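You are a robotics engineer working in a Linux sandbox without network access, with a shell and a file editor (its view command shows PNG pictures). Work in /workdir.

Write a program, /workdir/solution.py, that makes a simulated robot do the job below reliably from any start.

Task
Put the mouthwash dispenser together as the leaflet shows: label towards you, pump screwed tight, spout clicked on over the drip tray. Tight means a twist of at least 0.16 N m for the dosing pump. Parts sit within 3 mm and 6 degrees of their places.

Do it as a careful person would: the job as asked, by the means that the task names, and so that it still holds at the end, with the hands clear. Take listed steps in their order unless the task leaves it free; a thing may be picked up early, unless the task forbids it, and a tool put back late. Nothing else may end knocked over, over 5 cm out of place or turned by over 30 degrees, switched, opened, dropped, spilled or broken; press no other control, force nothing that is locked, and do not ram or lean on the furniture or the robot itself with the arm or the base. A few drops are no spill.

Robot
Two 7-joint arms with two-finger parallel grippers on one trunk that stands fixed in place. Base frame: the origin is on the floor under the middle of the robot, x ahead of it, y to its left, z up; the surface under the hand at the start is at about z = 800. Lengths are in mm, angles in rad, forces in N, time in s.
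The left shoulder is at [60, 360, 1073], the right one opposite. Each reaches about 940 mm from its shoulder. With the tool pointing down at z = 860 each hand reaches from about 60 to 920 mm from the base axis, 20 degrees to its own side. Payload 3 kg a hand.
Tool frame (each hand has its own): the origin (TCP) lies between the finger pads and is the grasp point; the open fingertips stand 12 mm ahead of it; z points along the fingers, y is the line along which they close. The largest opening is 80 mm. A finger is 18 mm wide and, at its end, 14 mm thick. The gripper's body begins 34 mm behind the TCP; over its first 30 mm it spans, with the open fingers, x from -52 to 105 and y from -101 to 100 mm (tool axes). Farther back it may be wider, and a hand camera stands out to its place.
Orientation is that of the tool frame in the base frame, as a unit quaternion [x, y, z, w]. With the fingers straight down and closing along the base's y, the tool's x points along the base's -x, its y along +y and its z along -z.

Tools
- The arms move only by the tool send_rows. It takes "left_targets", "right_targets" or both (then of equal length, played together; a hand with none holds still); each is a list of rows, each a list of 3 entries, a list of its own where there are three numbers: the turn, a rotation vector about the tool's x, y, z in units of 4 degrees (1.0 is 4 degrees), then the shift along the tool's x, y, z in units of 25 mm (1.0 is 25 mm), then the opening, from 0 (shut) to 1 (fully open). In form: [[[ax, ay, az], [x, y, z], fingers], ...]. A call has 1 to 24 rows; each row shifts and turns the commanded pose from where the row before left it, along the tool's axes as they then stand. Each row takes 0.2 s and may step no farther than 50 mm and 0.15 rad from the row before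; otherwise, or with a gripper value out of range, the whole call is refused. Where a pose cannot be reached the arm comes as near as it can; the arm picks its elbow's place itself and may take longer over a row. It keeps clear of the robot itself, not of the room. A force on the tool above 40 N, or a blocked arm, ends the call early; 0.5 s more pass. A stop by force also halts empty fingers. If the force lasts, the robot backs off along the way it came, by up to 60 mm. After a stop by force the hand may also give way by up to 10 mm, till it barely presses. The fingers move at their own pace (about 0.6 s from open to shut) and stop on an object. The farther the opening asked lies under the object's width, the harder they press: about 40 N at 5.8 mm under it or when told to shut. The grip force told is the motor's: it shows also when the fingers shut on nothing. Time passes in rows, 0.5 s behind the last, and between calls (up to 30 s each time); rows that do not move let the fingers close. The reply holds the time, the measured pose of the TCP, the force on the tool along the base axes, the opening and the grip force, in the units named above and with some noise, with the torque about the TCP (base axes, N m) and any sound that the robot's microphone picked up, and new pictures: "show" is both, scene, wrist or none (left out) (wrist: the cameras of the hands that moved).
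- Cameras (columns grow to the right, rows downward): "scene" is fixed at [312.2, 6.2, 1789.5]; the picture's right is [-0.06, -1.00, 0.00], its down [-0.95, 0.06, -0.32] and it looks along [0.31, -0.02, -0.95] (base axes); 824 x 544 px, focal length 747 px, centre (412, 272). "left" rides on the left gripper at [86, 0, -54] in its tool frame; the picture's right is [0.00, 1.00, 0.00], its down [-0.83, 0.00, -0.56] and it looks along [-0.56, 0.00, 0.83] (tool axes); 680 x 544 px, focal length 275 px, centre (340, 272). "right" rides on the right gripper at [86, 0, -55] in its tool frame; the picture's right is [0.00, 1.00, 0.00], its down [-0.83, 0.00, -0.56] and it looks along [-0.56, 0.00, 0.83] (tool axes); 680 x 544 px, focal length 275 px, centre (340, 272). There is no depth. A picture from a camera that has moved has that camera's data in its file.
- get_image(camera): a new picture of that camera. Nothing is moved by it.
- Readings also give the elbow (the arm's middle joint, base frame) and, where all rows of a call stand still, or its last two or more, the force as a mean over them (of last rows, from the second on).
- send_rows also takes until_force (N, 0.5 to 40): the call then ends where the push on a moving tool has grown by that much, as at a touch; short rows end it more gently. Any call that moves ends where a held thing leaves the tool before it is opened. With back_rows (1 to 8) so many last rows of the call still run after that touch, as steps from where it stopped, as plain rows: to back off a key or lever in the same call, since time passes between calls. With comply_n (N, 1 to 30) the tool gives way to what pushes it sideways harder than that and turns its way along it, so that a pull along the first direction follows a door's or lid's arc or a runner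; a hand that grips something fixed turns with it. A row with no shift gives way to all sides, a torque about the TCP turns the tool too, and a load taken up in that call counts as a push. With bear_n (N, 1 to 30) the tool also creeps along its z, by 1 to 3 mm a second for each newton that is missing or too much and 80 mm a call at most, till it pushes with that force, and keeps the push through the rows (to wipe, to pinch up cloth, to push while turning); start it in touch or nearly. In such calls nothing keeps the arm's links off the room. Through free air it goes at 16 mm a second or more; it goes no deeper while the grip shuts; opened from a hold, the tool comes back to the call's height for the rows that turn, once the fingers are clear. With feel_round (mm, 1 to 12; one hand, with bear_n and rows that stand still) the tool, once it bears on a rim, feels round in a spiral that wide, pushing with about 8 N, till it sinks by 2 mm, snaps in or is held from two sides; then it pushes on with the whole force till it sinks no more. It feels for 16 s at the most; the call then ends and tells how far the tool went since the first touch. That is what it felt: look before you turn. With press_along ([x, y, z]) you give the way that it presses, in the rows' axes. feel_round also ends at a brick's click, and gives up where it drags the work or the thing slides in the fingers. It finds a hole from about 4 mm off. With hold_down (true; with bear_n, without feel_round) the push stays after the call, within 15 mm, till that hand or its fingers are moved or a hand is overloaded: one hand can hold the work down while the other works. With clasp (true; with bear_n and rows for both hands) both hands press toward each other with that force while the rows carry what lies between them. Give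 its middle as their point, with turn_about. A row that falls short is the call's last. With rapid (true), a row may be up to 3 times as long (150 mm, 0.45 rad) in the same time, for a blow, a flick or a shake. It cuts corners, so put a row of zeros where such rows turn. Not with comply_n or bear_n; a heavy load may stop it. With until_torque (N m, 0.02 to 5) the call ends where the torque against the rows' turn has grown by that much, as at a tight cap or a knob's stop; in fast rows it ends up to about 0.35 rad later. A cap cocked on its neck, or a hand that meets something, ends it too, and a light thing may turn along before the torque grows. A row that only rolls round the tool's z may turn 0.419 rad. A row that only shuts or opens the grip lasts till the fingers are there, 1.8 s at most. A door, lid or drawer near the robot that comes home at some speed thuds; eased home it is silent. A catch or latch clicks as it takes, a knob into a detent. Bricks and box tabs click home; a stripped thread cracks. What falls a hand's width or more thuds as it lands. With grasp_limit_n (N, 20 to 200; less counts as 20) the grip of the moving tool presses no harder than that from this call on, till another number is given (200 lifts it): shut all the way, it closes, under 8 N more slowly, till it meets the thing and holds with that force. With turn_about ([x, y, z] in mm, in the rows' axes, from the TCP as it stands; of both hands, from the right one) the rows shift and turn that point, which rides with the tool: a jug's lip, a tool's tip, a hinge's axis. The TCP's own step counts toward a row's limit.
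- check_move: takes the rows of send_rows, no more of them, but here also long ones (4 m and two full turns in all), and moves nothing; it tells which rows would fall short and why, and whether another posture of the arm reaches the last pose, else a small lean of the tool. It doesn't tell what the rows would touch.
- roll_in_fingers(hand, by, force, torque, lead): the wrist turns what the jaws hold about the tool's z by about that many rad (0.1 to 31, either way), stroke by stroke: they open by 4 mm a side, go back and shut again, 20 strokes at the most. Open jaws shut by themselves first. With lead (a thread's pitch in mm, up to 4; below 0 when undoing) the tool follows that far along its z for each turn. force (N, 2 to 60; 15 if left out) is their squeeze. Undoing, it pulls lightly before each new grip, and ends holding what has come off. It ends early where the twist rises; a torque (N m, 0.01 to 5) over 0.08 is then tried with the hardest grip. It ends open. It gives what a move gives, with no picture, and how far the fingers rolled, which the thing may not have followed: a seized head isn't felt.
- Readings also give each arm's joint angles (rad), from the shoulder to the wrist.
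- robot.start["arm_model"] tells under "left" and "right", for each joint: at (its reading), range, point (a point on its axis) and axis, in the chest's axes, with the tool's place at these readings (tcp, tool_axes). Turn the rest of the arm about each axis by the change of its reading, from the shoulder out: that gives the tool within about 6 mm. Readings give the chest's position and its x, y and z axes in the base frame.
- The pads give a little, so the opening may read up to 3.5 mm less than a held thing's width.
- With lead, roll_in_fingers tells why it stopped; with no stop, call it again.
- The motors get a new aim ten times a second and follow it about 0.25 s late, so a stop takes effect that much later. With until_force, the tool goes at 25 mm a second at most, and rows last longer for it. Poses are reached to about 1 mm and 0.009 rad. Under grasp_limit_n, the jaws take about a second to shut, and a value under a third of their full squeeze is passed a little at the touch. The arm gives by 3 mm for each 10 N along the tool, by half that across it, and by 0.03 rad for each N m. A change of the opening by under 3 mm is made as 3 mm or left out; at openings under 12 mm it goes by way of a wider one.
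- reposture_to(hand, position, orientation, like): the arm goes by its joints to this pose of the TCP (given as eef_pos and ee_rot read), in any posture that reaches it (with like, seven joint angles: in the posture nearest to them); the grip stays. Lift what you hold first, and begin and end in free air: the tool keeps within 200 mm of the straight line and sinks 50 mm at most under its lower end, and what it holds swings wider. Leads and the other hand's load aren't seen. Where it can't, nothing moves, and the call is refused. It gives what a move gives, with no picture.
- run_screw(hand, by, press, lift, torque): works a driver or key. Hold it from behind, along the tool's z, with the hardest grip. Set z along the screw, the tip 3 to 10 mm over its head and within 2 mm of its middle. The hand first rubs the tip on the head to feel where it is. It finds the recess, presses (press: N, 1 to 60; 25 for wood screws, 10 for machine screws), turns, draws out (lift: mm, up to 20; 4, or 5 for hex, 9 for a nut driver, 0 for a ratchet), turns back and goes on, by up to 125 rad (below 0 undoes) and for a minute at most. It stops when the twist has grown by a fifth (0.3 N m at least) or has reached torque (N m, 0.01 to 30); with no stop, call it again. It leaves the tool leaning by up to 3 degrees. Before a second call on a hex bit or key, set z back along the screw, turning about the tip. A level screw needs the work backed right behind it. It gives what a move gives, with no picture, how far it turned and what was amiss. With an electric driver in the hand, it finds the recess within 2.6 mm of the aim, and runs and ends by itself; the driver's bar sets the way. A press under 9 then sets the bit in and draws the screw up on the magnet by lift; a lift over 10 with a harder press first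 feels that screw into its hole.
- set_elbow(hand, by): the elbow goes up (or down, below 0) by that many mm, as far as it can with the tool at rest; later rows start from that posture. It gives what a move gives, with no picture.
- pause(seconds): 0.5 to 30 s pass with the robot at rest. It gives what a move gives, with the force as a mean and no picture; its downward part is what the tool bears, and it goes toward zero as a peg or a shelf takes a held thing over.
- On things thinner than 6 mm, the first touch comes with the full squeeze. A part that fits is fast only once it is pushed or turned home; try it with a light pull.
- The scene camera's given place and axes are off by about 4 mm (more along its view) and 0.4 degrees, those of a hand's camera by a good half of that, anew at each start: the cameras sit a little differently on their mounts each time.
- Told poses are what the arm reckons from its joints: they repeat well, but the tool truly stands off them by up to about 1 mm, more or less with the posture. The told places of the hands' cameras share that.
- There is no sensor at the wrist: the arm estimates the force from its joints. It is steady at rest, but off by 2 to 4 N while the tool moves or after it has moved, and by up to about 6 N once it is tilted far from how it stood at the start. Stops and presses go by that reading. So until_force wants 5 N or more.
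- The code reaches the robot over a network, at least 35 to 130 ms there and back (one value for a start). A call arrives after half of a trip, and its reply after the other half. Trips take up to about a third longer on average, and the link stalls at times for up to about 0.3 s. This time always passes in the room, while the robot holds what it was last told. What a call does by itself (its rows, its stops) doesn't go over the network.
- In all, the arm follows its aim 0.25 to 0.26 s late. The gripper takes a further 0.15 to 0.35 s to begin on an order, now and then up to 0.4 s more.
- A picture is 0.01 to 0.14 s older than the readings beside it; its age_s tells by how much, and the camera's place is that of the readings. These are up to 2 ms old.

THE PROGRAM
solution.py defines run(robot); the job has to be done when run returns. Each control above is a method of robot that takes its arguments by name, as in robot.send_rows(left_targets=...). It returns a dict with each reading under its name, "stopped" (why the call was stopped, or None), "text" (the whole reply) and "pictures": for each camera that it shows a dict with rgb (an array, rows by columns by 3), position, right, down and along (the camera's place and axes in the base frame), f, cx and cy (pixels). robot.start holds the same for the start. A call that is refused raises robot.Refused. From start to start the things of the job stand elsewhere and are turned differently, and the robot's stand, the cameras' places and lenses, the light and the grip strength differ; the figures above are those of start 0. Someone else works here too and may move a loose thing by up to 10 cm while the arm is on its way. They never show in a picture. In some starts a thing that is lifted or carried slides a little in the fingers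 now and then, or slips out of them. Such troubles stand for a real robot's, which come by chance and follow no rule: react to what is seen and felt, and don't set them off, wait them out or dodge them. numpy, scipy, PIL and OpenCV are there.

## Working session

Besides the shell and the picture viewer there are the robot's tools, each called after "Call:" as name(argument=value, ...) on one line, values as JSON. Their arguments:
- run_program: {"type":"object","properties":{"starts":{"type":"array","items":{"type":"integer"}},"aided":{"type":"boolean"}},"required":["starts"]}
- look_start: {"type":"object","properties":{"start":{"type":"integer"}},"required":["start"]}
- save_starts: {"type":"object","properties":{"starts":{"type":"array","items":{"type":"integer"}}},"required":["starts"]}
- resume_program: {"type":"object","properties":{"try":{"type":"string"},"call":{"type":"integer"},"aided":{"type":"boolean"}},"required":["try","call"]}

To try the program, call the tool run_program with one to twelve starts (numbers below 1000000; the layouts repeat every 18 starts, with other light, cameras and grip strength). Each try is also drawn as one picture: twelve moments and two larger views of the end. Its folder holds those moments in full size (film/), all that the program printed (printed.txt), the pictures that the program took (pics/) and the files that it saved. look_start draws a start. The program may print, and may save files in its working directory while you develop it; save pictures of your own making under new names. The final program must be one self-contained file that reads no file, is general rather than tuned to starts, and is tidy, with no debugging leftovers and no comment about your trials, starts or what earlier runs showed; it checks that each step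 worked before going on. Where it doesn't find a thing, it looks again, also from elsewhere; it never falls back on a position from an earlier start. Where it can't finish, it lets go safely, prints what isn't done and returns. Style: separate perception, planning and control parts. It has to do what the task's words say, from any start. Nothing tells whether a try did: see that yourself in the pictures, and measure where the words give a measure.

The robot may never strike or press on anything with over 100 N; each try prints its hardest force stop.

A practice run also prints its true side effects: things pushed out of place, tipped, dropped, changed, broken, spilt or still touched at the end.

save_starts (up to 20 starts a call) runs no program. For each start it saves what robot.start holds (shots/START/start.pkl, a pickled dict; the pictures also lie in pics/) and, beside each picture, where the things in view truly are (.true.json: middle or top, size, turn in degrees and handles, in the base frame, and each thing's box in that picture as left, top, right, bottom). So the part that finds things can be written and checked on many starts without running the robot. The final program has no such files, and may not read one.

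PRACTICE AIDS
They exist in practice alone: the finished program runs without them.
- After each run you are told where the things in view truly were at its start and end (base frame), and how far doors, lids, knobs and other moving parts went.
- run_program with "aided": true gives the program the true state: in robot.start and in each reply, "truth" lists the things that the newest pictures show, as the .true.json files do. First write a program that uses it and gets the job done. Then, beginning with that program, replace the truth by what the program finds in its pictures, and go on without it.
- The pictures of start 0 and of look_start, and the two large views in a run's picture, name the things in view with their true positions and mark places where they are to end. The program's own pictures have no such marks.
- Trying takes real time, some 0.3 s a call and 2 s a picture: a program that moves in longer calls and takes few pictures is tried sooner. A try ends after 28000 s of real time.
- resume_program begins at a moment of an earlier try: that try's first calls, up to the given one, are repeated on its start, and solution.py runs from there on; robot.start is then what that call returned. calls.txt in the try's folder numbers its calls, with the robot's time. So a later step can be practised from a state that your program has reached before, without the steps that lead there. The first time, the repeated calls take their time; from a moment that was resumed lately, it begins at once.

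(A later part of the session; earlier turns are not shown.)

View /workdir/runs/050_start160/film.png

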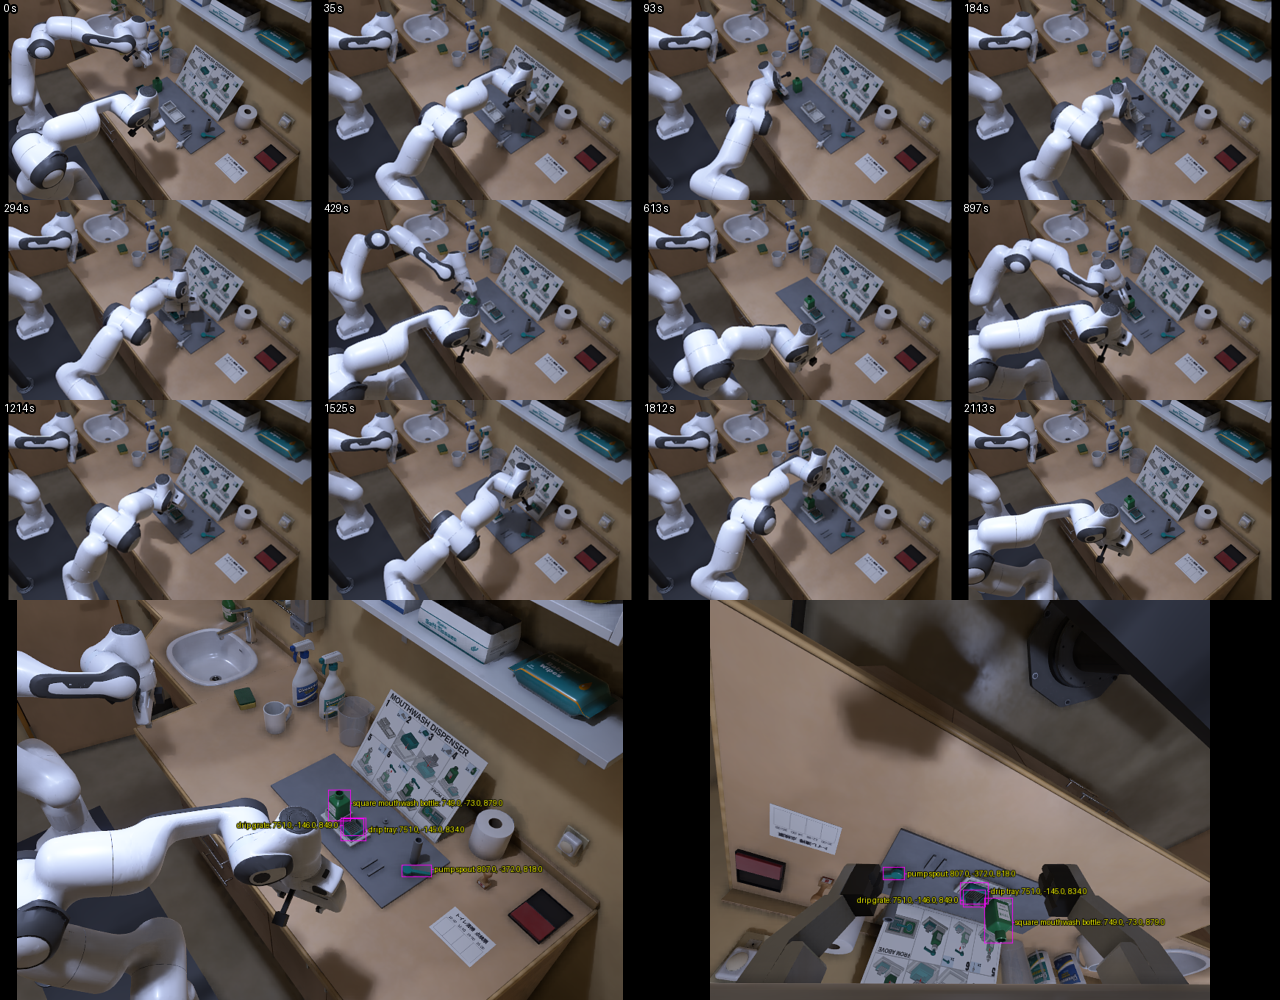

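View /workdir/runs/050_start159/film.png

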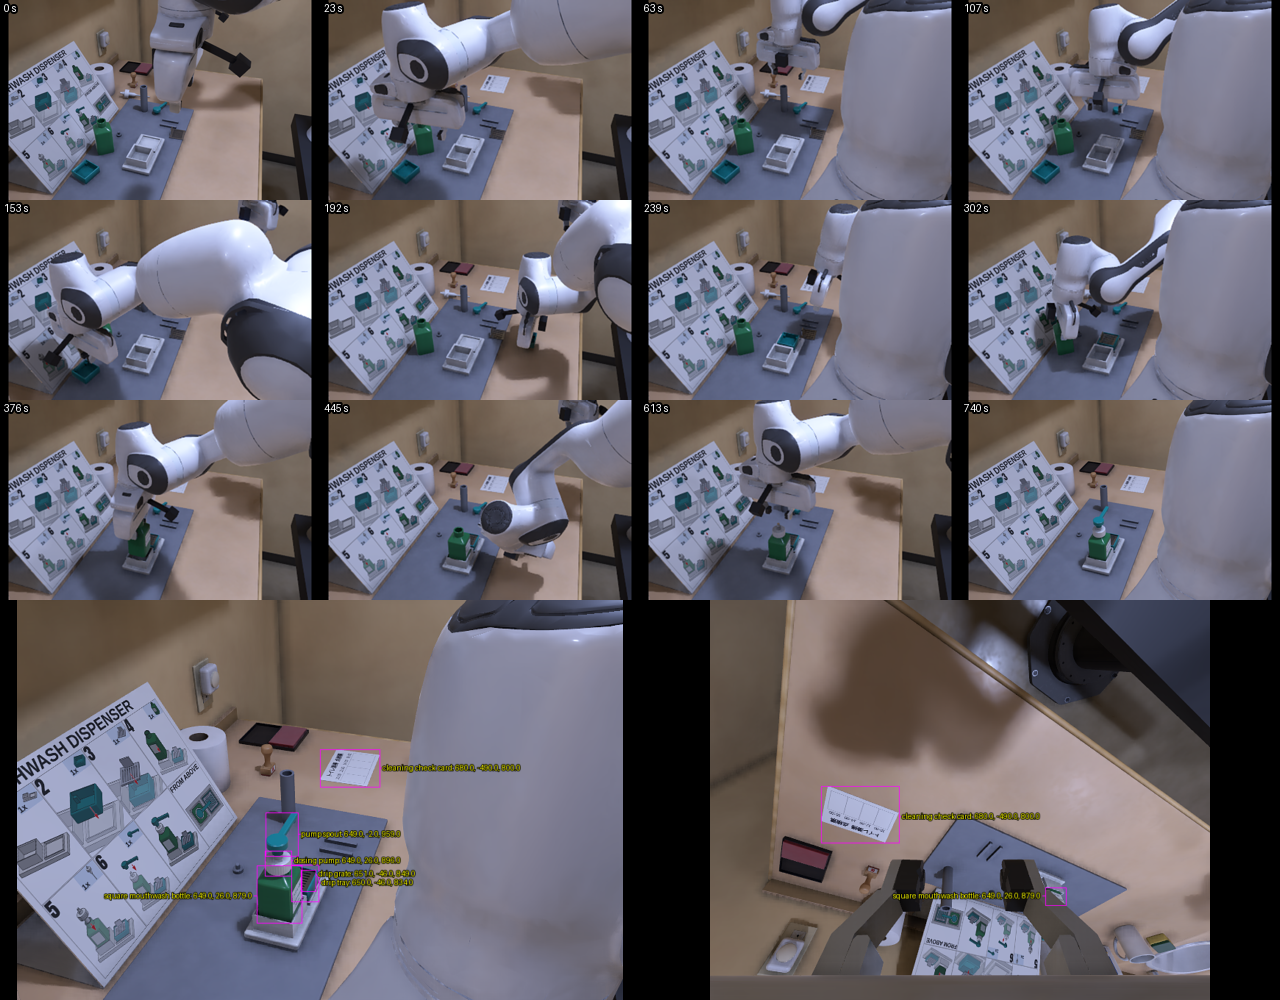

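```bash
cd /workdir && md5sum solution.py runs/050_start167/solution.py && head -22 solution.py && tail -8 solution.py && python -m pyflakes solution.py; grep -n -i "start [0-9]\|trial run\|debug\|todo" solution.py
```

```text
d93252a185b67de277cfe16ee2b5e581  solution.py
d93252a185b67de277cfe16ee2b5e581  runs/050_start167/solution.py
"""Assembles the mouthwash dispenser: tray, grate, bottle, pump and spout, in the leaflet's order.

Lengths are in mm, angles in rad, poses are 4x4 matrices in the base frame unless named otherwise.
"""
import collections
import contextlib
import copy
import itertools
from dataclasses import dataclass, field

import cv2
import numpy as np
from scipy.spatial.transform import Rotation

# ======================================================================================
# Geometry
# ======================================================================================

X, Y, Z = np.eye(3)
DEG = np.pi / 180


        return [fault for fault, passed in checks.items() if not passed]


def run(robot):
    job = Job(robot)
    job.work()
    undone = job.undone()
    print("Not done: " + "; ".join(undone) + "." if undone else "The dispenser is put together.")
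python3.13: No module named pyflakes
```

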